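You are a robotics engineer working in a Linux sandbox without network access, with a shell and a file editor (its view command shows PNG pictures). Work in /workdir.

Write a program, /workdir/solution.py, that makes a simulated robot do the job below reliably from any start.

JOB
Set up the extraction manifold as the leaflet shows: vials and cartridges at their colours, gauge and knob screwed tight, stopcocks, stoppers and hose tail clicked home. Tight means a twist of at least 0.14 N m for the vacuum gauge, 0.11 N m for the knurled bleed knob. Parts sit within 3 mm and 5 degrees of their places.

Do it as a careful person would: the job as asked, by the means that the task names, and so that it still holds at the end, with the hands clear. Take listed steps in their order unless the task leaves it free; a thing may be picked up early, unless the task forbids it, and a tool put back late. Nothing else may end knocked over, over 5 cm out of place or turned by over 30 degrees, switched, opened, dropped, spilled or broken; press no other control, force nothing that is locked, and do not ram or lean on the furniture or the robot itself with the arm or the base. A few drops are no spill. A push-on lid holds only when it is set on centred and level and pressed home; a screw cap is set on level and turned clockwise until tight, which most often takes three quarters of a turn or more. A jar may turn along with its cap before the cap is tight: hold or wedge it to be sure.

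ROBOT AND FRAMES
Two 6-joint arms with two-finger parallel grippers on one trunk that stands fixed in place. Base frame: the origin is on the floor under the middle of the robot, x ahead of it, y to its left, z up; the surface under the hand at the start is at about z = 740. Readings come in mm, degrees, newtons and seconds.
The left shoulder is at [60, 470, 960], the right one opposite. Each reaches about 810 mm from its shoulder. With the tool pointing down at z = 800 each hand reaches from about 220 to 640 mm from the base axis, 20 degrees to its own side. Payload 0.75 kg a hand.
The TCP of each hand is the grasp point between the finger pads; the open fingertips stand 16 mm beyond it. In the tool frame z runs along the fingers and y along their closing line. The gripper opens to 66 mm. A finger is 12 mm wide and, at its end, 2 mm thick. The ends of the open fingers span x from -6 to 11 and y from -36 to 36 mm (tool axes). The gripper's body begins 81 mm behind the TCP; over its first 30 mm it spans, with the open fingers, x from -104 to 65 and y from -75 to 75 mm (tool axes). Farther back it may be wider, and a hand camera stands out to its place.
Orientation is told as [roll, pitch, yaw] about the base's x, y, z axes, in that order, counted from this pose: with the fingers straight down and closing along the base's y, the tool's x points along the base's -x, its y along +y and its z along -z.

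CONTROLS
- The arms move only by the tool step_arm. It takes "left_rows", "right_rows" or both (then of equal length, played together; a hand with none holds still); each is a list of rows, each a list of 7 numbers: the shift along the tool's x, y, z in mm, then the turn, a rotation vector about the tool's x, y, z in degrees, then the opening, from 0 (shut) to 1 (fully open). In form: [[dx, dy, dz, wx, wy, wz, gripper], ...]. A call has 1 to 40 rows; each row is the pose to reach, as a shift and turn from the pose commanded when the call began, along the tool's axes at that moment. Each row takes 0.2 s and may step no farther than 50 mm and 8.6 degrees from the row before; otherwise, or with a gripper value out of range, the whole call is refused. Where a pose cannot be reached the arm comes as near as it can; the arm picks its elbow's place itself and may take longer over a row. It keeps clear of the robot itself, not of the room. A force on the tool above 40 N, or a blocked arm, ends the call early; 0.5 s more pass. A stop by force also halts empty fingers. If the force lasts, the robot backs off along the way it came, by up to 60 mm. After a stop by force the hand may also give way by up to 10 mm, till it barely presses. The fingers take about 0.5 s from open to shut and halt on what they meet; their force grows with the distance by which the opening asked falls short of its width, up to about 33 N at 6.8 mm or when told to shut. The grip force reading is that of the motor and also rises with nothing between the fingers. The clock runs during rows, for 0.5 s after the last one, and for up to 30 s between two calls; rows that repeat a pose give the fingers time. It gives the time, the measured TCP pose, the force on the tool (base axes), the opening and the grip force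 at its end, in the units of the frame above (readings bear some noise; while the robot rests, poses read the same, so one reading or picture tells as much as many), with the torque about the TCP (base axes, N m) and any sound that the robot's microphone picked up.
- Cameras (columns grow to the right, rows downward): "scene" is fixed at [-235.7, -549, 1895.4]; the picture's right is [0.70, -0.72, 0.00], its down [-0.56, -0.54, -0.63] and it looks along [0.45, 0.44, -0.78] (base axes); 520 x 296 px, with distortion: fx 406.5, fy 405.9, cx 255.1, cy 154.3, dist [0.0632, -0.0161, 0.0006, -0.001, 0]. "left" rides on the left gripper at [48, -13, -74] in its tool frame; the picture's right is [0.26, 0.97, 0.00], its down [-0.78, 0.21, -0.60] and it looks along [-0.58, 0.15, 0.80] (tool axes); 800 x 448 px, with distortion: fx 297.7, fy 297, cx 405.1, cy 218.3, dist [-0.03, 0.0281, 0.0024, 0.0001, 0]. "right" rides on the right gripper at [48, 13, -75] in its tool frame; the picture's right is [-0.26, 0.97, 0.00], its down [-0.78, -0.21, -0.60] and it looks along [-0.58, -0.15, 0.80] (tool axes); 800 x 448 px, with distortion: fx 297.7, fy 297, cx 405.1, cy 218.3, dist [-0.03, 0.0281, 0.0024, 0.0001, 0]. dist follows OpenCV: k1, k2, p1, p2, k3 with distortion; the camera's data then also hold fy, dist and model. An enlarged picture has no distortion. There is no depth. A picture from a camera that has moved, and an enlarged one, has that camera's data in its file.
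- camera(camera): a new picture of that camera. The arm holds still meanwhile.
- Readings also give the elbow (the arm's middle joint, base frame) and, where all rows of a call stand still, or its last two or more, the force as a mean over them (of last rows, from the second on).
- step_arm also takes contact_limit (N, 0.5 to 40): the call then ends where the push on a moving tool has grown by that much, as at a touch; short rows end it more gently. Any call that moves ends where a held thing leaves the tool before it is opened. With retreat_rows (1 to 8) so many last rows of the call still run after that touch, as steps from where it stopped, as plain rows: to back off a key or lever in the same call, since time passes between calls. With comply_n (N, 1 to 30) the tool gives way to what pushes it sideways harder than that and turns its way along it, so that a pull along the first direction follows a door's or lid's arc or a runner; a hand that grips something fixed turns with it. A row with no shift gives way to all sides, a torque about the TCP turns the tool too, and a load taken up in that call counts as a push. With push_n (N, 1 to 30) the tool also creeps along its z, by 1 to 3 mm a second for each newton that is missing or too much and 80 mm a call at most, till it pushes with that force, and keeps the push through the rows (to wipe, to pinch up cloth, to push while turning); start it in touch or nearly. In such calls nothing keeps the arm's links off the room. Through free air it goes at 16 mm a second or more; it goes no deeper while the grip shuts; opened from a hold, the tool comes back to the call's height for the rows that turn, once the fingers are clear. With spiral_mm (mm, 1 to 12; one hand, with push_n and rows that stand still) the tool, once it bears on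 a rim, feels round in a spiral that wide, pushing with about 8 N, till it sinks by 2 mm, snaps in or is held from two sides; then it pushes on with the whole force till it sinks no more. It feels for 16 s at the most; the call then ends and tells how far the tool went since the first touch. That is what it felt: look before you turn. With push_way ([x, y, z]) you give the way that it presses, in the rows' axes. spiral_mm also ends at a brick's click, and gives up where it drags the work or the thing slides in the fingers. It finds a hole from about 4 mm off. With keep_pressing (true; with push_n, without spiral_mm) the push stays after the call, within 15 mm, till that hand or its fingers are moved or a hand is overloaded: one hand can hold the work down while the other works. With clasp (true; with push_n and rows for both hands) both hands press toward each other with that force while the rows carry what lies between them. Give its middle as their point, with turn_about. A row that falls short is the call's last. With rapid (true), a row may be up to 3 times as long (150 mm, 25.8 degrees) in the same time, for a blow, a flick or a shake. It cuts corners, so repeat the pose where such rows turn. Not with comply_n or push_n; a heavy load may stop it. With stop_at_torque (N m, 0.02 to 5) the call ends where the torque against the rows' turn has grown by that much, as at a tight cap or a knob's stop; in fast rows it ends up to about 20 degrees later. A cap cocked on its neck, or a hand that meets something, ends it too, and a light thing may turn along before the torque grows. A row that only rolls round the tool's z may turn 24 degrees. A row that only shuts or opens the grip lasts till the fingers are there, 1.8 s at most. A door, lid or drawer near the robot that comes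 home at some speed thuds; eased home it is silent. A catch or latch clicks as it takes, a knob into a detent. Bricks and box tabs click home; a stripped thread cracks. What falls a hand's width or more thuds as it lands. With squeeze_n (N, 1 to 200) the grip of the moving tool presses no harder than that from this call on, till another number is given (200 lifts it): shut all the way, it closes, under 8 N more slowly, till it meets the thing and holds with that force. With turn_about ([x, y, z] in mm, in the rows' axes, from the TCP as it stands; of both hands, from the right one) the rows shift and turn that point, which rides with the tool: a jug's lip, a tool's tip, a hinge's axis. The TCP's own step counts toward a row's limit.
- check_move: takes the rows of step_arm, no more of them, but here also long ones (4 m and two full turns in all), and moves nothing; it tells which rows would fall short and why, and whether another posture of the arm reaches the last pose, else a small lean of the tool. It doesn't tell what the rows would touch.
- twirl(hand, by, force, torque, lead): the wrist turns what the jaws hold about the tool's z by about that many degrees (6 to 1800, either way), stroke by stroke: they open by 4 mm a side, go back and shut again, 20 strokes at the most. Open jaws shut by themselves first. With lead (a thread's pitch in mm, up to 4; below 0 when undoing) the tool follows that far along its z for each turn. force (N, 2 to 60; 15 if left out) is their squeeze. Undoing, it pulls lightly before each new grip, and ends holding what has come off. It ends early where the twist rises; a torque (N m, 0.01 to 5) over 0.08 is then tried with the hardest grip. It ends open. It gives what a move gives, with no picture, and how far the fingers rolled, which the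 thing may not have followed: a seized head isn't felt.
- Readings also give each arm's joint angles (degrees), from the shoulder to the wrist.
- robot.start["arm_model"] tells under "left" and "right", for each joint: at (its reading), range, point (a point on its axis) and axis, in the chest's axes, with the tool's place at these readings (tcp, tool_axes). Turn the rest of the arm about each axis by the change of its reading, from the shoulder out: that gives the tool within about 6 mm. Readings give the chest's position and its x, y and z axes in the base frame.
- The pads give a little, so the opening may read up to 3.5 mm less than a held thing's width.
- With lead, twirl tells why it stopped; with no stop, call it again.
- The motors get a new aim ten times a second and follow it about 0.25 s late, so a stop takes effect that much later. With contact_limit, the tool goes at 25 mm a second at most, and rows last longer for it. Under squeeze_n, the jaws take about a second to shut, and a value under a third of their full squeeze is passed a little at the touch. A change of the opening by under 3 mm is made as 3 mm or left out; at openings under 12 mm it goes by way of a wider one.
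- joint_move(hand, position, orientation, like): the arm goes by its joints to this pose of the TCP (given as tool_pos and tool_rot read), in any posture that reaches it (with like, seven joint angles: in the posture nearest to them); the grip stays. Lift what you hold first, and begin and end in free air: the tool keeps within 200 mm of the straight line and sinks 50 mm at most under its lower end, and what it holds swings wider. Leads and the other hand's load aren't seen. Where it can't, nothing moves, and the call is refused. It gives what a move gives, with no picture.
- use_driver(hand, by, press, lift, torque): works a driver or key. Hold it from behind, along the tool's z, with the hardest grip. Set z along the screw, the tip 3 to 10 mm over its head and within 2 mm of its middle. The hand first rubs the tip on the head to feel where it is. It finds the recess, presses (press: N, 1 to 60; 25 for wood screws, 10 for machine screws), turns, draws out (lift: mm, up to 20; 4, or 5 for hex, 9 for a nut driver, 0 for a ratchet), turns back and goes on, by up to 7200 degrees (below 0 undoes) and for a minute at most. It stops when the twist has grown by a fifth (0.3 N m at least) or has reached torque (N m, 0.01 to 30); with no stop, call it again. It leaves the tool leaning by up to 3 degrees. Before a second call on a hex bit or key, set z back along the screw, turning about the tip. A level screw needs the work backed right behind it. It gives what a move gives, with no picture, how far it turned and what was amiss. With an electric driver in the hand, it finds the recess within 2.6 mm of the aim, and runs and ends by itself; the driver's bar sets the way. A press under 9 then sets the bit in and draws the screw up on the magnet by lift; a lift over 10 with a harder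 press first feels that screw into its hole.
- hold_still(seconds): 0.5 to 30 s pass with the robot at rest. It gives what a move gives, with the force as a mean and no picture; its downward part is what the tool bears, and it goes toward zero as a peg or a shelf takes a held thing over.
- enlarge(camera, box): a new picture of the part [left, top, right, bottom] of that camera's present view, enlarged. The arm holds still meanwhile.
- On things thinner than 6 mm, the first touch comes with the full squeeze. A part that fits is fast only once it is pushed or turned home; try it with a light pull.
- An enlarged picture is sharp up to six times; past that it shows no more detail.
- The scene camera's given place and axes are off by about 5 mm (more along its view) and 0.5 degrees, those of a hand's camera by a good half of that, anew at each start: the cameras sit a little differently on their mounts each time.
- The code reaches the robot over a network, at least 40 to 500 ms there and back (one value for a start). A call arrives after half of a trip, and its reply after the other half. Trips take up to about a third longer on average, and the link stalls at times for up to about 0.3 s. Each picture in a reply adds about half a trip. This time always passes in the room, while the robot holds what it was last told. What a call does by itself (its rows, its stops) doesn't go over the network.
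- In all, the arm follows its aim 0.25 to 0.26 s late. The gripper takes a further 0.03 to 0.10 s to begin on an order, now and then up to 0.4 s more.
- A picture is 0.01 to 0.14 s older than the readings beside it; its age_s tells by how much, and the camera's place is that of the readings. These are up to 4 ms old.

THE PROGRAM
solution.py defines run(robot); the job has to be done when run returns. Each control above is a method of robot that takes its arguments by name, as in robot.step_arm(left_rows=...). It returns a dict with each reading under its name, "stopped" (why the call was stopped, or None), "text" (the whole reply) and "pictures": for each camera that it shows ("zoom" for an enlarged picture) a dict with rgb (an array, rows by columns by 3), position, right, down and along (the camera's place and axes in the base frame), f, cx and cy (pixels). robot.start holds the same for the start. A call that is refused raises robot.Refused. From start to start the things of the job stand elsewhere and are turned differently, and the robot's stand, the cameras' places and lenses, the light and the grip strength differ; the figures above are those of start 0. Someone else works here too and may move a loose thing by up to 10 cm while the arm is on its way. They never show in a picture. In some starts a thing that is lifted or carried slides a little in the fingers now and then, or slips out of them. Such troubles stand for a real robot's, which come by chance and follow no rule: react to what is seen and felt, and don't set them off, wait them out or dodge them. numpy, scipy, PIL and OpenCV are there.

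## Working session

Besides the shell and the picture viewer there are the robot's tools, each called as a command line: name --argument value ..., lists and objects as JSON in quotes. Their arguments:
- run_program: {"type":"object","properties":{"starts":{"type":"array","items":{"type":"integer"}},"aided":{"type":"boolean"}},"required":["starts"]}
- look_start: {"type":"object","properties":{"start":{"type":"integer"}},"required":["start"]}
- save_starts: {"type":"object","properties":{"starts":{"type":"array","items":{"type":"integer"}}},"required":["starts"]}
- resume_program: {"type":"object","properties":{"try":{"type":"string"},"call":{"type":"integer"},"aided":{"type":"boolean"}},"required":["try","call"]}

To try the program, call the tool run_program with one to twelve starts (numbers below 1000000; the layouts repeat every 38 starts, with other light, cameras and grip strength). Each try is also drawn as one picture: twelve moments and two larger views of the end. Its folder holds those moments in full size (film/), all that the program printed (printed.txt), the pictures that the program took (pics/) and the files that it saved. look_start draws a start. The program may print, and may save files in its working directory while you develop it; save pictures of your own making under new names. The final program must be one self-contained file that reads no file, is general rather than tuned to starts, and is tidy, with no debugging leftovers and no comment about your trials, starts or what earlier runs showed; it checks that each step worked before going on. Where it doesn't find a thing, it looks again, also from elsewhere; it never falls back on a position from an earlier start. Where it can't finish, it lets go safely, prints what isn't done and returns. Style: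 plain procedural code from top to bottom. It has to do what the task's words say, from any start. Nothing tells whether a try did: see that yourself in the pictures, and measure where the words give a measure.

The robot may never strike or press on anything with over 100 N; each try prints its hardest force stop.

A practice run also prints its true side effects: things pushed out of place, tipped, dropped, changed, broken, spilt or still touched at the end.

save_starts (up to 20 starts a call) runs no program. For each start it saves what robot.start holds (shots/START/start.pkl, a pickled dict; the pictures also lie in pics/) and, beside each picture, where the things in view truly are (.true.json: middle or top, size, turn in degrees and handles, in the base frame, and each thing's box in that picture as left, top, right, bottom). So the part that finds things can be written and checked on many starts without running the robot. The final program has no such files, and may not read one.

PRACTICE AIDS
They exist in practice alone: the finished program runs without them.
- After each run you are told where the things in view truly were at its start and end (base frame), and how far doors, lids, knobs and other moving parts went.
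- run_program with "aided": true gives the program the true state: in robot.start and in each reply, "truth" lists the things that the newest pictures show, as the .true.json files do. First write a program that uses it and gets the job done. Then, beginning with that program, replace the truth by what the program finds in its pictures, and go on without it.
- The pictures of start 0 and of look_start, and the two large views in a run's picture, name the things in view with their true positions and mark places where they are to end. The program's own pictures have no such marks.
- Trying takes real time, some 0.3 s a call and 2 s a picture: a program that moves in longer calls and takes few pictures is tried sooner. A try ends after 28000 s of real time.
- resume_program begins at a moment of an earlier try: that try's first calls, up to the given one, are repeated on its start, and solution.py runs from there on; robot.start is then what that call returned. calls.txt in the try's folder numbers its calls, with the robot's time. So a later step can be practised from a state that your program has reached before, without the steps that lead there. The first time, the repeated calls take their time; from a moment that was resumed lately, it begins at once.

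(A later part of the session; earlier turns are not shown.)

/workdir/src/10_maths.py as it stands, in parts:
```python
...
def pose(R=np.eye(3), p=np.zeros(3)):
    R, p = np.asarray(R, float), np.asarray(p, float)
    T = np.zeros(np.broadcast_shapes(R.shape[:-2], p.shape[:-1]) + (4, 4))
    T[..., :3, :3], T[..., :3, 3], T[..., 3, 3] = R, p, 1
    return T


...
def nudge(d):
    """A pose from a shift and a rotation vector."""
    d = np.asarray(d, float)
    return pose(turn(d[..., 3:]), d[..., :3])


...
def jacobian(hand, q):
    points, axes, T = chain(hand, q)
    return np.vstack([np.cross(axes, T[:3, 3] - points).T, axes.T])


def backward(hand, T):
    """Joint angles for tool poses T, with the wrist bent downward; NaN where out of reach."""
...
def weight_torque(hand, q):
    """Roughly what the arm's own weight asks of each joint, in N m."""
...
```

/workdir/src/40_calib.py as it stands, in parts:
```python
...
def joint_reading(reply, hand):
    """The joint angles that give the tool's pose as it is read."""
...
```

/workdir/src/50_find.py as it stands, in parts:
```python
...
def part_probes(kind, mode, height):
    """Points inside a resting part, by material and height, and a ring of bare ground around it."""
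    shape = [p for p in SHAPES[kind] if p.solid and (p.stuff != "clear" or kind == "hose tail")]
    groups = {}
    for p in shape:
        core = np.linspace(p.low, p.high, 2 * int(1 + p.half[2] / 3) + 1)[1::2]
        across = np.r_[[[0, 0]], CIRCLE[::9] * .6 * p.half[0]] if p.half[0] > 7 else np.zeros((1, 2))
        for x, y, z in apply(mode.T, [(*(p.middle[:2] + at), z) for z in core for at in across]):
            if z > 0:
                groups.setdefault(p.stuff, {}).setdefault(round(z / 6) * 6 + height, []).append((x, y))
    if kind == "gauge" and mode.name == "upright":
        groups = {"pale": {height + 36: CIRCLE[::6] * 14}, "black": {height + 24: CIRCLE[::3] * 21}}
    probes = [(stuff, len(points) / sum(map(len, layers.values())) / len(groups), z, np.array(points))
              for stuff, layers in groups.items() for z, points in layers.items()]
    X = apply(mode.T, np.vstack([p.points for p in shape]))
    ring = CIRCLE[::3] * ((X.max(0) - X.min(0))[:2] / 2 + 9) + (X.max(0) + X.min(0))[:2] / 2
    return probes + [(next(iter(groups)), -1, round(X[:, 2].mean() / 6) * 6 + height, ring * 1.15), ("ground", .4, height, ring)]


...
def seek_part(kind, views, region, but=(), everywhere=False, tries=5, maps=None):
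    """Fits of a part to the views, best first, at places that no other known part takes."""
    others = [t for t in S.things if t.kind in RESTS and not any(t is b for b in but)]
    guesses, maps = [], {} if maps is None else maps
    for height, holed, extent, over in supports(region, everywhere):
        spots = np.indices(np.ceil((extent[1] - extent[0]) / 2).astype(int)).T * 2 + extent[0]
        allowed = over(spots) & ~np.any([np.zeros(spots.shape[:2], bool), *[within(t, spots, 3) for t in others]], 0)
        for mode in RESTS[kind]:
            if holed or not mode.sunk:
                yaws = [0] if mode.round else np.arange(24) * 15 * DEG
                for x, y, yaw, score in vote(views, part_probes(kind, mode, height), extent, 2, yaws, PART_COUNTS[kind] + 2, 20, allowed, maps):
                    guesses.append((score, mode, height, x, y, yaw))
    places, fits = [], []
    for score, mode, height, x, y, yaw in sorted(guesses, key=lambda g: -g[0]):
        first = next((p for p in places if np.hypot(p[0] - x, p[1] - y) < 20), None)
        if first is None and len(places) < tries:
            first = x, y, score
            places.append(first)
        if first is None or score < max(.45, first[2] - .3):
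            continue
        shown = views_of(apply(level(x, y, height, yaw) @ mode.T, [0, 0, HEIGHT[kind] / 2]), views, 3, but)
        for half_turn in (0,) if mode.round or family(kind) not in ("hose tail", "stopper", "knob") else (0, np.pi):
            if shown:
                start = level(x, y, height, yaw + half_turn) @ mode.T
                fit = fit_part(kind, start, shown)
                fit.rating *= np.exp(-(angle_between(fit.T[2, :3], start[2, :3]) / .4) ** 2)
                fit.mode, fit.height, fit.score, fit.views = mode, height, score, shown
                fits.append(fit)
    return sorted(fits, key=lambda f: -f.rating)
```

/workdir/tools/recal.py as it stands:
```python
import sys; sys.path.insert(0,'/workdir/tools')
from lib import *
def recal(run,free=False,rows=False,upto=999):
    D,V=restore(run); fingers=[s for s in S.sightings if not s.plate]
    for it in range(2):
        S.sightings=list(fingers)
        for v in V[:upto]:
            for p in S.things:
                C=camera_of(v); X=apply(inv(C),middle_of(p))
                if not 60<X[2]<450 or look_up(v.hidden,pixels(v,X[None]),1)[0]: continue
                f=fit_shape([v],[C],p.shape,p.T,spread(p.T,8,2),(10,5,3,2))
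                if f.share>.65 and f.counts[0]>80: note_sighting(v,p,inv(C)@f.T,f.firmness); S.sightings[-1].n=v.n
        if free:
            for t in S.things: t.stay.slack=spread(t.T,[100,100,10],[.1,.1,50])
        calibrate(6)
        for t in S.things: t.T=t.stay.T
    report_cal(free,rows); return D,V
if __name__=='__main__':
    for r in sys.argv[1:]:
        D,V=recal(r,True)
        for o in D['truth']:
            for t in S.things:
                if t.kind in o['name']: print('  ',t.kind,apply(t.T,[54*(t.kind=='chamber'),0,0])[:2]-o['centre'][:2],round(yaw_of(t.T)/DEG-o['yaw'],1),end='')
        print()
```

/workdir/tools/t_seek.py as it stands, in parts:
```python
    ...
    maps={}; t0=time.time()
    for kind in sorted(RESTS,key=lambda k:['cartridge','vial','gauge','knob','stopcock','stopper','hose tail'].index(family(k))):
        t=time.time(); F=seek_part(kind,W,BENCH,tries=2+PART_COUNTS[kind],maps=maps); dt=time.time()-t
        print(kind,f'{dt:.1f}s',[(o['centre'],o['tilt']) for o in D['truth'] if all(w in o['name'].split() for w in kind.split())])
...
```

```bash
cd /workdir; python - <<'E'
p='src/50_find.py'; s=open(p).read()
s=s.replace('''    probes = [(stuff, len(points) / sum(map(len, layers.values())) / len(groups), z, np.array(points))
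              for stuff, layers in groups.items() for z, points in layers.items()]''','''    telling = "orange" if kind == "stopcock" else next(iter(groups))
    weights = {stuff: 1 if len(groups) == 1 else .8 if stuff == telling else .3 for stuff in groups}
    probes = [(stuff, weights[stuff] * len(points) / sum(map(len, layers.values())), z, np.array(points))
              for stuff, layers in groups.items() for z, points in layers.items()]''')
s=s.replace('''[(next(iter(groups)), -1, round(X[:, 2].mean() / 6) * 6 + height, ring * 1.15), ("ground", .4, height, ring)]''','''[("ground", .4, height, ring)] + [(stuff, -weight, round(X[:, 2].mean() / 6) * 6 + height, ring * 1.15)
                                                      for stuff, weight in weights.items()]''')
s=s.replace('''start[2, :3]) / .4) ** 2)
''','''start[2, :3]) / .4) ** 2)
                fit.rating *= .85 if mode.name == "inverted" else 1
''')
open(p,'w').write(s)
p='tools/t_seek.py'; s=open(p).read()
s=s.replace("['cartridge','vial','gauge','knob','stopcock','stopper','hose tail']","['gauge','knob','cartridge','vial','stopcock','stopper','hose tail']").replace("tries=2+","tries=4+")
open(p,'w').write(s)
E
(python tools/t_seek.py 014_start7 014_start0 014_start30 | python -c "
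import sys,re
t=re.sub(r'\n       \(',' (',sys.stdin.read()); t=re.sub(r' sh \S+ col \S+ vote',' v',t); t=re.sub(r'\[\(\[.*\n','',t); t=t.replace('[]\n',''); t=re.sub(r'\n    (0.\d+).*',r' // next \1',t);print(t)") 
cat > /tmp/k.py <<'E'
import sys; sys.path.insert(0,'/workdir/tools')
from lib import *
R=[]
for run in ('014_start0','014_start7','014_start30'):
    D=pickle.load(open(f'runs/{run}/log.pkl','rb')); aim={}
    for k,kw,r,t in D['log']:
        if k=='joint_move':
            aim[kw['hand']]=pose(Rotation.from_euler('xyz',kw['orientation'],degrees=True).as_matrix()@TOOL_DOWN,kw['position'])
        if k=='step_arm':
            h='left' if 'left_rows' in kw else 'right'; row=np.array(kw[h+'_rows'][-1]); aim[h]=aim[h]@nudge(row[:6]*[1,1,1,DEG,DEG,DEG])
            q=joint_reading(r,h); J=jacobian(h,q); w=np.r_[np.array(r[h+'_contact_force'])/1000,r[h+'_torque']]
            R.append(np.r_[(backward(h,aim[h])-q)/DEG,J.T@w,weight_torque(h,q)])
R=np.array(R); print(len(R))
for j in range(6):
    A=np.c_[R[:,6+j],R[:,12+j],np.ones(len(R))]; x=np.linalg.lstsq(A,R[:,j],rcond=None)[0]; print(j,x.round(3),'res',np.std(A@x-R[:,j]).round(3),'of',R[:,j].std().round(3),'tau sd',R[:,6+j].std().round(3))
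E
python /tmp/k.py
```

```text
014_start7 31
gauge 5.3s    *0.93 v 1.16 upright 758 [ 338. -240.  776.] 0 3 (0.56 upright) // next 0.12
knob 1.9s    *0.87 v 1.33 upright 758 [ 321. -136.  770.] 3 3 (0.62 inverted) // next 0.21
red cartridge 3.7s    *0.89 v 1.02 upright 740 [ 601. -140.  783.] 1 3 // next 0.18
yellow cartridge 2.2s    *0.92 v 0.83 plugged 758 [ 510. -216.  791.] 1 3 (0.68 upright) // next 0.07
green cartridge 2.3s    *0.82 v 1.21 lying 740 [539.   8. 751.] 90 3 // next 0.36
blue cartridge 2.1s    *0.79 v 0.89 upright 740 [ 579. -209.  784.] 1 3 // next 0.16
red vial 0.6s    *0.90 v 0.85 upright 740 [329. 309. 786.] 0 3 (0.26 upright) // next 0.05
yellow vial 0.6s    *0.57 v 0.65 upright 740 [373. 699. 786.] 1 2 (0.21 upright) // next 0.14
green vial 0.6s    *0.91 v 0.81 upright 740 [476. 443. 786.] 0 3 (0.22 upright) // next 0.16
blue vial 0.5s    *0.86 v 1.01 upright 740 [385. 646. 786.] 1 3 (0.64 upright) // next 0.08
stopcock 1.7s    *0.87 v 1.38 plugged 758 [ 449. -129.  769.] 1 3
   *0.86 v 1.38 plugged 758 [ 450. -173.  769.] 0 3
   *0.86 v 1.10 lying 740 [ 561. -285.  747.] 92 3
   *0.83 v 1.27 lying 740 [423. -48. 746.] 90 3 (0.66 lying) (0.47 lying) // next 0.08
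stopper 0.9s    *0.79 v 1.19 plugged 758 [ 389. -130.  763.] 0 3
   *0.73 v 1.19 lying 740 [391. -23. 746.] 90 3 (0.67 inverted) (0.42 lying) // next 0.23
hose tail 2.8s    *0.83 v 1.25 leaning 740 [304. -20. 746.] 96 3 (0.80 lying) // next 0.48
014_start0 33
gauge 4.2s    *0.80 v 1.04 inverted 740 [ 248. -290.  759.] 180 3 (0.15 leaning) // next 0.10
knob 1.3s    *0.87 v 1.25 upright 759 [ 283. -169.  771.] 1 3 (0.67 leaning) // next 0.17
red cartridge 3.7s    *0.86 v 0.78 plugged 759 [ 443. -129.  791.] 0 3 (0.64 upright) // next 0.33
yellow cartridge 2.6s    *0.69 v 1.05 upright 740 [ 668. -164.  785.] 2 3 // next 0.19
green cartridge 2.8s    *0.53 v 0.77 upright 740 [545. -92. 784.] 2 3 (0.49 upright) // next 0.12
blue cartridge 2.7s    *0.64 v 0.83 upright 740 [ 536. -160.  784.] 1 3 (0.07 inverted) // next 0.01
red vial 0.8s    *0.91 v 0.79 upright 740 [377. 506. 785.] 0 3 // next 0.13
yellow vial 0.6s    *0.87 v 1.12 upright 740 [404. 662. 785.] 0 3 // next 0.11
green vial 0.8s    *0.81 v 0.58 upright 740 [387. 416. 785.] 0 3 // next 0.24
blue vial 0.8s    *0.17 v 0.65 upright 740 [437. 549. 789.] 2 3 (0.09 upright) // next 0.04
stopcock 1.7s    *0.86 v 0.98 lying 740 [ 557. -346.  747.] 89 3
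   *0.84 v 1.25 plugged 759 [ 380. -169.  771.] 0 3
   *0.83 v 1.27 plugged 759 [386. -81. 769.] 0 3
   *0.81 v 1.27 plugged 759 [ 383. -125.  770.] 0 3 (0.65 lying) // next 0.06
stopper 0.9s    *0.80 v 1.23 plugged 759 [326. -77. 764.] 0 3
   *0.79 v 1.26 plugged 759 [ 323. -121.  764.] 0 3 (0.68 inverted) (0.68 inverted) // next 0.45
hose tail 1.9s    *0.75 v 1.14 leaning 759 [259. -78. 765.] 96 3 (0.72 lying) // next 0.43
014_start30 31
gauge 3.7s    *0.90 v 1.09 upright 758 [ 394. -209.  777.] 1 3 // next 0.13
knob 1.3s    *0.86 v 1.14 upright 758 [ 405. -139.  771.] 4 3 (0.56 lying) // next 0.14
red cartridge 4.3s    *0.73 v 0.78 plugged 758 [ 558. -138.  792.] 3 3 (0.42 inverted) // next 0.18
yellow cartridge 3.3s    *0.79 v 0.90 upright 740 [ 566. -303.  783.] 1 3 (0.27 inverted) // next 0.16
green cartridge 2.8s    *0.80 v 1.11 lying 740 [587. -26. 751.] 90 3 // next 0.10
blue cartridge 2.8s    *0.80 v 1.01 upright 740 [ 620. -189.  783.] 2 3 // next 0.22
red vial 0.7s    *0.91 v 0.86 upright 740 [461. 481. 787.] 0 3 // next 0.17
yellow vial 0.8s    *0.18 v 0.83 lying 758 [ 405. -160.  771.] 94 3 // next 0.12
green vial 0.7s    *0.62 v 1.07 upright 740 [399. 299. 786.] 0 2 // next 0.28
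blue vial 0.8s    *0.86 v 0.78 upright 740 [490. 559. 786.] 0 3 // next 0.08
stopcock 1.7s    *0.84 v 1.29 plugged 758 [ 499. -138.  769.] 0 3
   *0.84 v 1.35 lying 740 [500. -46. 747.] 93 3
   *0.83 v 1.28 plugged 758 [ 499. -226.  769.] 1 3
   *0.82 v 1.27 plugged 758 [ 499. -181.  769.] 0 3 (0.59 lying) (0.13 plugged) (0.12 plugged) (0.09 plugged) // next 0.05
stopper 0.9s    *0.84 v 1.30 lying 740 [412. -12. 746.] 90 3
   *0.77 v 1.26 plugged 758 [ 439. -137.  763.] 1 3 (0.64 inverted) (0.55 lying) // next 0.36
hose tail 2.7s    *0.84 v 1.08 upright 740 [331. -90. 758.] 1 3 (0.55 leaning) // next 0.41

290
0 [-0.05  0.    0.  ] res 0.146 of 0.149 tau sd 0.592
1 [ 0.09 -0.16 -0.25] res 0.573 of 0.645 tau sd 0.868
2 [-0.1  -0.12  0.04] res 0.263 of 0.351 tau sd 2.312
3 [ 0.1  -0.73 -0.01] res 0.193 of 0.259 tau sd 0.237
4 [ 0.03 -0.29  0.01] res 0.201 of 0.215 tau sd 1.515
5 [-2.3  -2.06 -0.01] res 0.256 of 0.278 tau sd 0.04
```

```bash
cd /workdir && ls -la . src tools && wc -l src/*.py tools/*.py
```

```text
.:
total 3336
drwxr-xr-x  9 agent agent    4096 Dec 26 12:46 .
drwxr-xr-x 22 root  root     4096 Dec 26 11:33 ..
-rw-r--r--  1 agent agent 3368879 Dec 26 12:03 cal1.pkl
drwxr-xr-x  2 agent agent    4096 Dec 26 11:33 pics
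drwxr-xr-x 28 agent agent    4096 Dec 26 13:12 runs
drwxr-xr-x 40 agent agent    4096 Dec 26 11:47 shots
-rw-r--r--  1 agent agent    1468 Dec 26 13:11 solution.py
drwxr-xr-x  2 agent agent    4096 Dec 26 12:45 src
drwxr-xr-x  3 agent agent    4096 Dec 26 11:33 start0
drwxr-xr-x  3 agent agent    4096 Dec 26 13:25 tools
drwxr-xr-x  2 agent agent    4096 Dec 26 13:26 v

src:
total 92
drwxr-xr-x 2 agent agent  4096 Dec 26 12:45 .
drwxr-xr-x 9 agent agent  4096 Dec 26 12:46 ..
-rw-r--r-- 1 agent agent   368 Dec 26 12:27 00_head.py
-rw-r--r-- 1 agent agent  5768 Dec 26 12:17 10_maths.py
-rw-r--r-- 1 agent agent  9106 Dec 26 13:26 20_shapes.py
-rw-r--r-- 1 agent agent 11733 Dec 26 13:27 30_views.py
-rw-r--r-- 1 agent agent  4891 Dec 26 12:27 40_calib.py
-rw-r--r-- 1 agent agent 10653 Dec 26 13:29 50_find.py
-rw-r--r-- 1 agent agent  5620 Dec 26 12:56 60_move.py
-rw-r--r-- 1 agent agent  7511 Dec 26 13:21 65_room.py
-rw-r--r-- 1 agent agent  9791 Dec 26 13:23 70_survey.py

tools:
total 72
drwxr-xr-x 3 agent agent 4096 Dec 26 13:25 .
drwxr-xr-x 9 agent agent 4096 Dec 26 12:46 ..
drwxr-xr-x 2 agent agent 4096 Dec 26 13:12 __pycache__
-rw-r--r-- 1 agent agent 5566 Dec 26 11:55 ana.py
-rw-r--r-- 1 agent agent 1095 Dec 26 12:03 cal1.py
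-rw-r--r-- 1 agent agent 2966 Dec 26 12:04 cal2.py
-rw-r--r-- 1 agent agent 2019 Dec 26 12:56 collect.py
-rw-r--r-- 1 agent agent 2822 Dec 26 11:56 dev.py
-rw-r--r-- 1 agent agent 1082 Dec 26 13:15 layouts.py
-rw-r--r-- 1 agent agent 5772 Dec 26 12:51 lib.py
-rw-r--r-- 1 agent agent 2279 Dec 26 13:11 live.py
-rw-r--r-- 1 agent agent  810 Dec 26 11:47 mont.py
-rw-r--r-- 1 agent agent 1150 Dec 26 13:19 recal.py
-rw-r--r-- 1 agent agent 3608 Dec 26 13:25 t_parts.py
-rw-r--r-- 1 agent agent 2609 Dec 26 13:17 t_plates.py
-rw-r--r-- 1 agent agent 1601 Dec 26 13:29 t_seek.py
   14 src/00_head.py
  177 src/10_maths.py
  158 src/20_shapes.py
  211 src/30_views.py
  108 src/40_calib.py
  186 src/50_find.py
  126 src/60_move.py
  157 src/65_room.py
  202 src/70_survey.py
   89 tools/ana.py
   21 tools/cal1.py
   57 tools/cal2.py
   29 tools/collect.py
   50 tools/dev.py
   21 tools/layouts.py
   93 tools/lib.py
   44 tools/live.py
   14 tools/mont.py
   24 tools/recal.py
   41 tools/t_parts.py
   41 tools/t_plates.py
   27 tools/t_seek.py
 1890 total
```

```bash
cd /workdir && cat src/00_head.py src/10_maths.py src/20_shapes.py
```

```text
"""Sets up the extraction manifold: fittings, carrier, vials, cover, stoppers, stopcocks, cartridges."""
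from types import SimpleNamespace as Record

import cv2
import numpy as np
from scipy.spatial.transform import Rotation

S = Record()  # all that is known of the robot and the bench; run() fills it


class Trouble(Exception):
    """A step did not work out."""


# ------------------------------------------------------------------ poses (4 x 4, mm and radians)

DEG = np.pi / 180
EX, EY, EZ = np.eye(3)


def unit(v):
    v = np.asarray(v, float)
    return v / (np.linalg.norm(v, axis=-1, keepdims=True) + 1e-12)


def norm(v):
    return np.linalg.norm(v, axis=-1)


def dot(a, b):
    return (a * b).sum(-1)


def turn(v):
    """Rotation matrices from rotation vectors."""
    v = np.asarray(v, float)
    if v.ndim == 1:
        return cv2.Rodrigues(v)[0]
    return Rotation.from_rotvec(v.reshape(-1, 3)).as_matrix().reshape(v.shape + (3,))


def turn_vector(R):
    if R.ndim == 2:
        return Rotation.from_matrix(R).as_rotvec()
    return Rotation.from_matrix(R.reshape(-1, 3, 3)).as_rotvec().reshape(R.shape[:-1])


def about(axis, angle):
    """Rotation matrices about the x (0), y (1) or z (2) axis."""
    c, s = np.cos(angle), np.sin(angle)
    R = np.zeros(np.shape(angle) + (3, 3))
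    i, j = (axis + 1) % 3, (axis + 2) % 3
    R[..., axis, axis] = 1
    R[..., i, i] = R[..., j, j] = c
    R[..., j, i], R[..., i, j] = s, -s
    return R


def pose(R=np.eye(3), p=np.zeros(3)):
    R, p = np.asarray(R, float), np.asarray(p, float)
    T = np.zeros(np.broadcast_shapes(R.shape[:-2], p.shape[:-1]) + (4, 4))
    T[..., :3, :3], T[..., :3, 3], T[..., 3, 3] = R, p, 1
    return T


def shift(x, y, z):
    return pose(p=[x, y, z])


def level(x, y, z, yaw):
    return pose(about(2, yaw), np.stack(np.broadcast_arrays(x, y, z), -1))


def yaw_of(T):
    return np.arctan2(T[..., 1, 0], T[..., 0, 0])


def inv(T):
    R = np.swapaxes(T[..., :3, :3], -1, -2)
    return pose(R, -(R @ T[..., :3, 3:])[..., 0])


def apply(T, X):
    """Points X (n x 3, or one point) carried by the pose or poses T."""
    X = np.asarray(X, float)
    if X.ndim == 1:
        return T[..., :3, :3] @ X + T[..., :3, 3]
    return X @ np.swapaxes(T[..., :3, :3], -1, -2) + T[..., None, :3, 3]


def nudge(d):
    """A pose from a shift and a rotation vector."""
    d = np.asarray(d, float)
    return pose(turn(d[..., 3:]), d[..., :3])


def gap(A, B):
    """The shift and rotation vector that lead from A to B, in A's axes."""
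    D = inv(A) @ B
    return np.concatenate([D[..., :3, 3], turn_vector(D[..., :3, :3])], -1)


def wrap(a):
    return (a + np.pi) % (2 * np.pi) - np.pi


def angle_between(a, b):
    return np.arccos(np.clip(dot(unit(a), unit(b)), -1, 1))


def swing(a, b):
    """The least rotation that takes direction a to direction b."""
    axis = np.cross(a, b)
    if norm(axis) < 1e-9:
        axis = np.cross(a, [.36, .48, .8])
    return turn(unit(axis) * angle_between(a, b))


# ------------------------------------------------------------------ the arms' geometry

HANDS = ("left", "right")
OTHER = {"left": "right", "right": "left"}
SIDE = {"left": 1, "right": -1}
SHOULDER = {h: np.array([60., 470. * SIDE[h], 960.]) for h in HANDS}
UPPER_ARM, FOREARM, HAND_LENGTH = np.array([59.55, 0, 300]), 300., 199.7
JOINT_AXES = (2, 1, 1, 2, 1, 2)
TOOL_DOWN = np.diag([-1., 1, -1])
FULL_OPENING = 66.


def chain(hand, q):
    """For joint angles q: a point on each joint's axis, the axes, and the tool's pose."""
    q = np.asarray(q, float)
    R, frames = np.eye(3), []
    for k, axis in enumerate(JOINT_AXES):
        R = R @ about(axis, q[..., k])
        frames.append(R)
    elbow = SHOULDER[hand] + frames[1] @ UPPER_ARM
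    wrist = elbow + FOREARM * frames[2][..., 2]
    shoulder = SHOULDER[hand] + 0 * elbow
    points = np.stack([shoulder, shoulder, elbow, wrist, wrist, wrist], -2)
    axes = np.stack([F[..., axis] for F, axis in zip(frames, JOINT_AXES)], -2)
    return points, axes, pose(R, wrist + HAND_LENGTH * R[..., 2])


def forward(hand, q):
    return chain(hand, q)[2]


def jacobian(hand, q):
    points, axes, T = chain(hand, q)
    return np.vstack([np.cross(axes, T[:3, 3] - points).T, axes.T])


def backward(hand, T):
    """Joint angles for tool poses T, with the wrist bent downward; NaN where out of reach."""
    d = T[..., :3, 3] - HAND_LENGTH * T[..., :3, 2] - SHOULDER[hand]
    upper, slant = norm(UPPER_ARM), np.arctan2(UPPER_ARM[0], UPPER_ARM[2])
    c = (dot(d, d) - upper ** 2 - FOREARM ** 2) / (2 * upper * FOREARM)
    bend = np.arccos(np.where(abs(c) <= 1, c, np.nan))
    waist = np.arctan2(d[..., 1], d[..., 0])
    lean = (np.arctan2(np.hypot(d[..., 0], d[..., 1]), d[..., 2]) - slant
            - np.arctan2(FOREARM * np.sin(bend), upper + FOREARM * np.cos(bend)))
    M = about(1, -(lean + bend + slant)) @ about(2, -waist) @ T[..., :3, :3]
    return np.stack([waist, lean, bend + slant, np.arctan2(M[..., 1, 2], M[..., 0, 2]),
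                     np.arccos(np.clip(M[..., 2, 2], -1, 1)), np.arctan2(M[..., 2, 1], -M[..., 2, 0])], -1)


def flipped(q):
    """The same tool pose with the wrist bent the other way."""
    return np.concatenate([q[..., :3], wrap(q[..., 3:4] + np.pi), -q[..., 4:5], wrap(q[..., 5:] + np.pi)], -1)


def backward_near(hand, T, near):
    q = backward(hand, T)
    other = flipped(q)
    return np.where((norm(wrap(q - near)) <= norm(wrap(other - near)))[..., None], q, other)


def weight_torque(hand, q):
    """Roughly what the arm's own weight asks of each joint, in N m."""
    points, axes, T = chain(hand, q)
    shoulder, elbow, wrist = points[..., 1, :], points[..., 2, :], points[..., 3, :]
    masses = ((.8, (shoulder + elbow) / 2, 2), (.6, .45 * elbow + .55 * wrist, 3),
              (.9, wrist + 80 * T[..., :3, 2] - 10 * T[..., :3, 0], 6))
    torque = 0
    for kg, centre, carriers in masses:
        lever = centre[..., None, :] - points
        moment = lever[..., 0] * axes[..., 1] - lever[..., 1] * axes[..., 0]
        torque = torque + kg * .00981 * moment * (np.arange(6) < carriers)
    return torque


# ------------------------------------------------------------------ the shapes of things

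TABLE = 740.
COLOUR_PLACES = {"red": -84., "yellow": -40., "green": 40., "blue": 84.}
CIRCLE = 1.002 * np.stack([np.cos(np.arange(36) * 10 * DEG), np.sin(np.arange(36) * 10 * DEG)], 1)


def piece(stuff, *layers):
    """A convex piece of one material (None: not looked for), spanned by outlines (n x 2) at heights."""
    points = np.vstack([np.c_[outline, np.full(len(outline), z)] for outline, z in layers])
    least, most = points.min(0), points.max(0)
    return Record(stuff=stuff, points=points, low=least[2], high=most[2], least=least, most=most, middle=(least + most) / 2,
                  half=(most - least) / 2, round=len(layers[0][0]) == len(CIRCLE), solid=most[2] > least[2])


def hollow(outline):
    """A piece that is seen but not touched."""
    outline.solid = False
    return outline


def drum(stuff, *profile, at=(0, 0)):
    """A round piece from pairs of radius and height."""
    return piece(stuff, *[(CIRCLE * radius + at, z) for radius, z in profile])


def oblong(length, width, at=(0, 0), corner=0.):
    signs = np.array([[1, 1], [-1, 1], [-1, -1], [1, -1]])
    if corner == 0:
        return signs * [length / 2, width / 2] + at
    arc = CIRCLE[0:10:3] * corner + [length / 2 - corner, width / 2 - corner]
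    return np.vstack([arc * s for s in signs]) + at


def finger(side, width):
    """One finger of a gripper that is so far open, in the tool's frame: its blade and its knuckle."""
    def layer(x0, x1, y0, y1, z):
        return oblong(x1 - x0, y1 - y0, ((x0 + x1) / 2, side * (width + y0 + y1) / 2)), z
    waist = layer(-21.3, 18, 5, 25.7, -38)
    knuckle = [layer(-26, 21.6 + 12 * np.cos(a), 6, 31, -57 - 12 * np.sin(a)) for a in np.arange(-3, 3) * .5]
    return [piece("black", layer(-2.7, 7.2, -.1, 1.7, 16.5), waist), piece("black", layer(-21.3, 10, 5, 25.7, -38), *knuckle)]


def plate(stuff, length, width, low, high, bevel, corner=0., at=(0, 0)):
    inner, outer = oblong(length - 2 * bevel, width - 2 * bevel, at, corner), oblong(length, width, at, corner)
    return piece(stuff, (inner, low), (outer, low + bevel), (outer, high - bevel), (inner, high))


def colour_squares(length, width, y, z):
    return [piece(colour, (oblong(length, width, (x, y)), z)) for colour, x in COLOUR_PLACES.items()]


def block(length, width, low, high, at=(0, 0), stuff=None):
    return piece(stuff, (oblong(length, width, at), low), (oblong(length, width, at), high))


def lattice(length, width, columns, rows, at=(0, 0), rim=False):
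    points = np.stack(np.meshgrid(np.linspace(-.5, .5, columns), np.linspace(-.5, .5, rows)), -1).reshape(-1, 2)
    return points[(abs(points).max(1) > .49) | (not rim)] * [length, width] + at


PORTS = {colour: (x, 0.) for colour, x in COLOUR_PLACES.items()}
SPARE_PORTS = [(-62., 36.), (62., 36.)]
STUDS = {"gauge": (180.2, 28.2), "knob": (162.2, -32.1), "hose tail": (208.2, -32.1)}
TRAY_HOLES = [(x, y) for y in (90, 30) for x in (-66, -22, 22, 66)] + [(-66, -30), (-22, -30)]
TRAY_PEGS = [(50, -75), (-66, -88), (-16, -88)]
TRAY_TOP, BLOCK_TOP, RIM, COVER_TOP, COVER_UNDERSIDE, PORT_TOP, CARRIER_TOP = 18., 38.5, 115., 38., 26., 48., 42.


def spigot(stuff, length):
    return drum(stuff, (1.5, 0), (2.35, .9), (2.35, length))


def cartridge(colour):
    return [drum(colour, (11.45, 42.8), (11.45, 69.8)), drum("pale", (11.25, 10), (11.25, 42.8)), spigot("pale", 10),
            drum("clear", (11.25, 69.8), (11.25, 83.4)), drum("clear", (13.5, 83.4), (13.5, 85))]


def vial(colour):
    return [drum(colour, (14.3, 43), (14.3, 77)), drum("clear", (14, 0), (14, 43)), drum("clear", (14, 77), (14, 92))]


SHAPES = {
    "chamber": [piece("block", *[(oblong(108 - 2 * b, 110 - 2 * b, (174, 0), 1.5), z) for b, z in ((0, -1), (0, 35.6), (2.9, 38.5))]),
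                *[drum("brass", (3.85, BLOCK_TOP), (3.85, 48.1), (2.5, 49.5), at=STUDS[k]) for k in ("gauge", "knob")],
                drum("clear", (2.9, BLOCK_TOP), (2.9, 47.1), (1.9, 48.1), at=STUDS["hose tail"]),
                hollow(plate("clear", 240, 110, -1.5, 113.5, 1.1, 4.5)),
                block(240, 110, 0, 5), *[block(240, 5, 0, RIM, (0, y)) for y in (-52.5, 52.5)],
                *[block(5, 110, 0, RIM, (x, 0)) for x in (-117.5, 117.5)]],
    "cover": [plate("white", 240, 110, COVER_UNDERSIDE, COVER_TOP, 1.8), *colour_squares(26, 24, -36, COVER_TOP + .1),
              drum("black", (11.9, COVER_TOP + .2), (11.9, 61.5), (9.5, 64)),
              *[drum("hole", (2.6, COVER_TOP + 8.7), at=at) for at in [*PORTS.values(), *SPARE_PORTS]],
              *[drum(None, (6, COVER_TOP), (6, PORT_TOP), at=at) for at in [*PORTS.values(), *SPARE_PORTS]],
              block(220, 90, 0, COVER_UNDERSIDE)],
    "carrier": [plate("white", 220, 90, CARRIER_TOP - .8, CARRIER_TOP, .3, 6), *colour_squares(26, 18, -31, CARRIER_TOP + .01),
                drum("pale", (9, CARRIER_TOP + .02), (9, 94), (7, 96)), block(220, 90, 0, CARRIER_TOP)],
    "tray": [plate("tray", 180, 240, 3.6, TRAY_TOP, .1, 8), *[drum("black", (3.05, TRAY_TOP - 1.2), at=at) for at in TRAY_HOLES],
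             block(180, 240, 0, 4),
             *[drum(None, (3, TRAY_TOP), (3, TRAY_TOP + 10), at=at) for at in TRAY_PEGS]],
    "leaflet": [block(420, 297, -1, 0, stuff="pale"), block(420, 297, -70, -1)],
    "stopcock": [drum("pale", (5.95, 8), (5.95, 37.5), (5.4, 38)), spigot("pale", 8),
                 block(5.2, 4.3, 14.9, 20.1, (0, -8.15), "orange"), block(4, 3.5, 8.5, 26.5, (0, -12.05), "orange")],
    "stopper": [drum("black", (6.5, 8), (6.5, 24.3), (4.8, 26)), spigot("black", 8)],
    "hose tail": [drum("clear", (7.2, 0), (8, .8), (8, 13.6), (7.2, 14.4)), drum("clear", (4, 14.4), (4, 20.3)),
                  *[drum("clear", (5, z), (3.5, z + 5.9)) for z in (20.3, 26.2, 32.1)]],
    "knob": [drum("brass", (12.8, 12.5), (12.8, 22), (10.8, 24)), drum("brass", (8.6, 0), (8.6, 12.5))],
    "gauge": [drum("black", (22, 15.6), (22, 35.7), (20.7, 37)), drum("pale", (19.55, 37.01)), drum("brass", (7.8, 0), (7.8, 15.6))],
    **{colour + " cartridge": cartridge(colour) for colour in COLOUR_PLACES},
    **{colour + " vial": vial(colour) for colour in COLOUR_PLACES},
}
LEAFLET_LEAN = about(0, 63 * DEG)
# What the large things look like from above: groups of material, weight, height and points.
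PATTERNS = {
    "chamber": [("block", 1, BLOCK_TOP, lattice(70, 85, 4, 4, (178, 0))),
                ("table", .7, BLOCK_TOP, np.r_[lattice(70, 150, 3, 2, (180, 0)), lattice(0, 80, 1, 3, (248, 0))]),
                ("brass", .4, BLOCK_TOP + 7, [STUDS["gauge"]]), ("brass", .4, BLOCK_TOP + 7, [STUDS["knob"]]),
                ("glass", .3, 60, lattice(180, 60, 4, 2))],
    "cover": [("white", 1, COVER_TOP, lattice(225, 98, 6, 3, rim=True)),
              ("white", -1, COVER_TOP, lattice(270, 140, 6, 3, rim=True)), ("black", .4, 55, [(0, 0)]),
              *[(colour, .4, COVER_TOP, [(x, -36)]) for colour, x in COLOUR_PLACES.items()]],
    "carrier": [("white", 1, CARRIER_TOP, lattice(208, 78, 6, 3, rim=True)),
                ("white", -1, CARRIER_TOP, lattice(245, 115, 6, 3, rim=True)), ("black", -.8, 55, [(0, 0)]),
                *[(colour, .4, CARRIER_TOP, [(x, -31)]) for colour, x in COLOUR_PLACES.items()]],
    "tray": [("tray", 1, TRAY_TOP, lattice(160, 220, 5, 6)), ("table", .7, TRAY_TOP, lattice(215, 275, 5, 6, rim=True))],
    "leaflet": [*[("pale", .25, 132.3 + y * np.sin(63 * DEG), lattice(400, 0, 9, 1, (0, y * np.cos(63 * DEG))))
                  for y in (-138, -70, 30, 138)],
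                ("table", .5, 0, lattice(400, 0, 9, 1, (0, -82))), ("pale", -.4, 30, lattice(450, 0, 2, 1, (0, -52)))],
}


def rest(kind, name, tilt, roll=0., sunk=0.):
    """A way for a part to rest: its pose over the spot below its middle, with its top leaning toward x."""
    R = about(1, tilt * DEG) @ about(2, roll * DEG)
    X = np.vstack([p.points for p in SHAPES[kind]]) @ R.T
    middle = R @ [0, 0, HEIGHT[kind] / 2]
    return Record(name=name, T=pose(R, [-middle[0], -middle[1], -X[:, 2].min() - sunk]), sunk=sunk,
                  round=tilt in (0, 180) and kind != "stopcock")


def family(kind):
    return kind.split()[-1] if kind.split()[0] in COLOUR_PLACES else kind


PLATES = ("chamber", "tray", "cover", "carrier")
HEIGHT = {kind: max(p.high for p in shape) for kind, shape in SHAPES.items()}
STANCES = {
    "vial": [("upright", 0), ("lying", 90)],
    "cartridge": [("upright", 0), ("plugged", 0, 0, 10), ("lying", 88.3), ("inverted", 180)],
    "stopcock": [("plugged", 0, 0, 8), ("lying", 90, 19), ("lying", 90, 161)],
    "stopper": [("plugged", 0, 0, 8), ("lying", 90), ("inverted", 180)],
    "gauge": [("upright", 0), ("inverted", 180), ("leaning", 50), ("lying", 90)],
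    "knob": [("upright", 0), ("inverted", 180), ("lying", 90), ("leaning", 67)],
    "hose tail": [("upright", 0), ("lying", 90), ("leaning", 97)],
}
RESTS = {kind: [rest(kind, *stance) for stance in STANCES[family(kind)]] for kind in SHAPES if family(kind) in STANCES}
PART_COUNTS = {kind: {"stopcock": 4, "stopper": 2}.get(kind, 1) for kind in RESTS}
```

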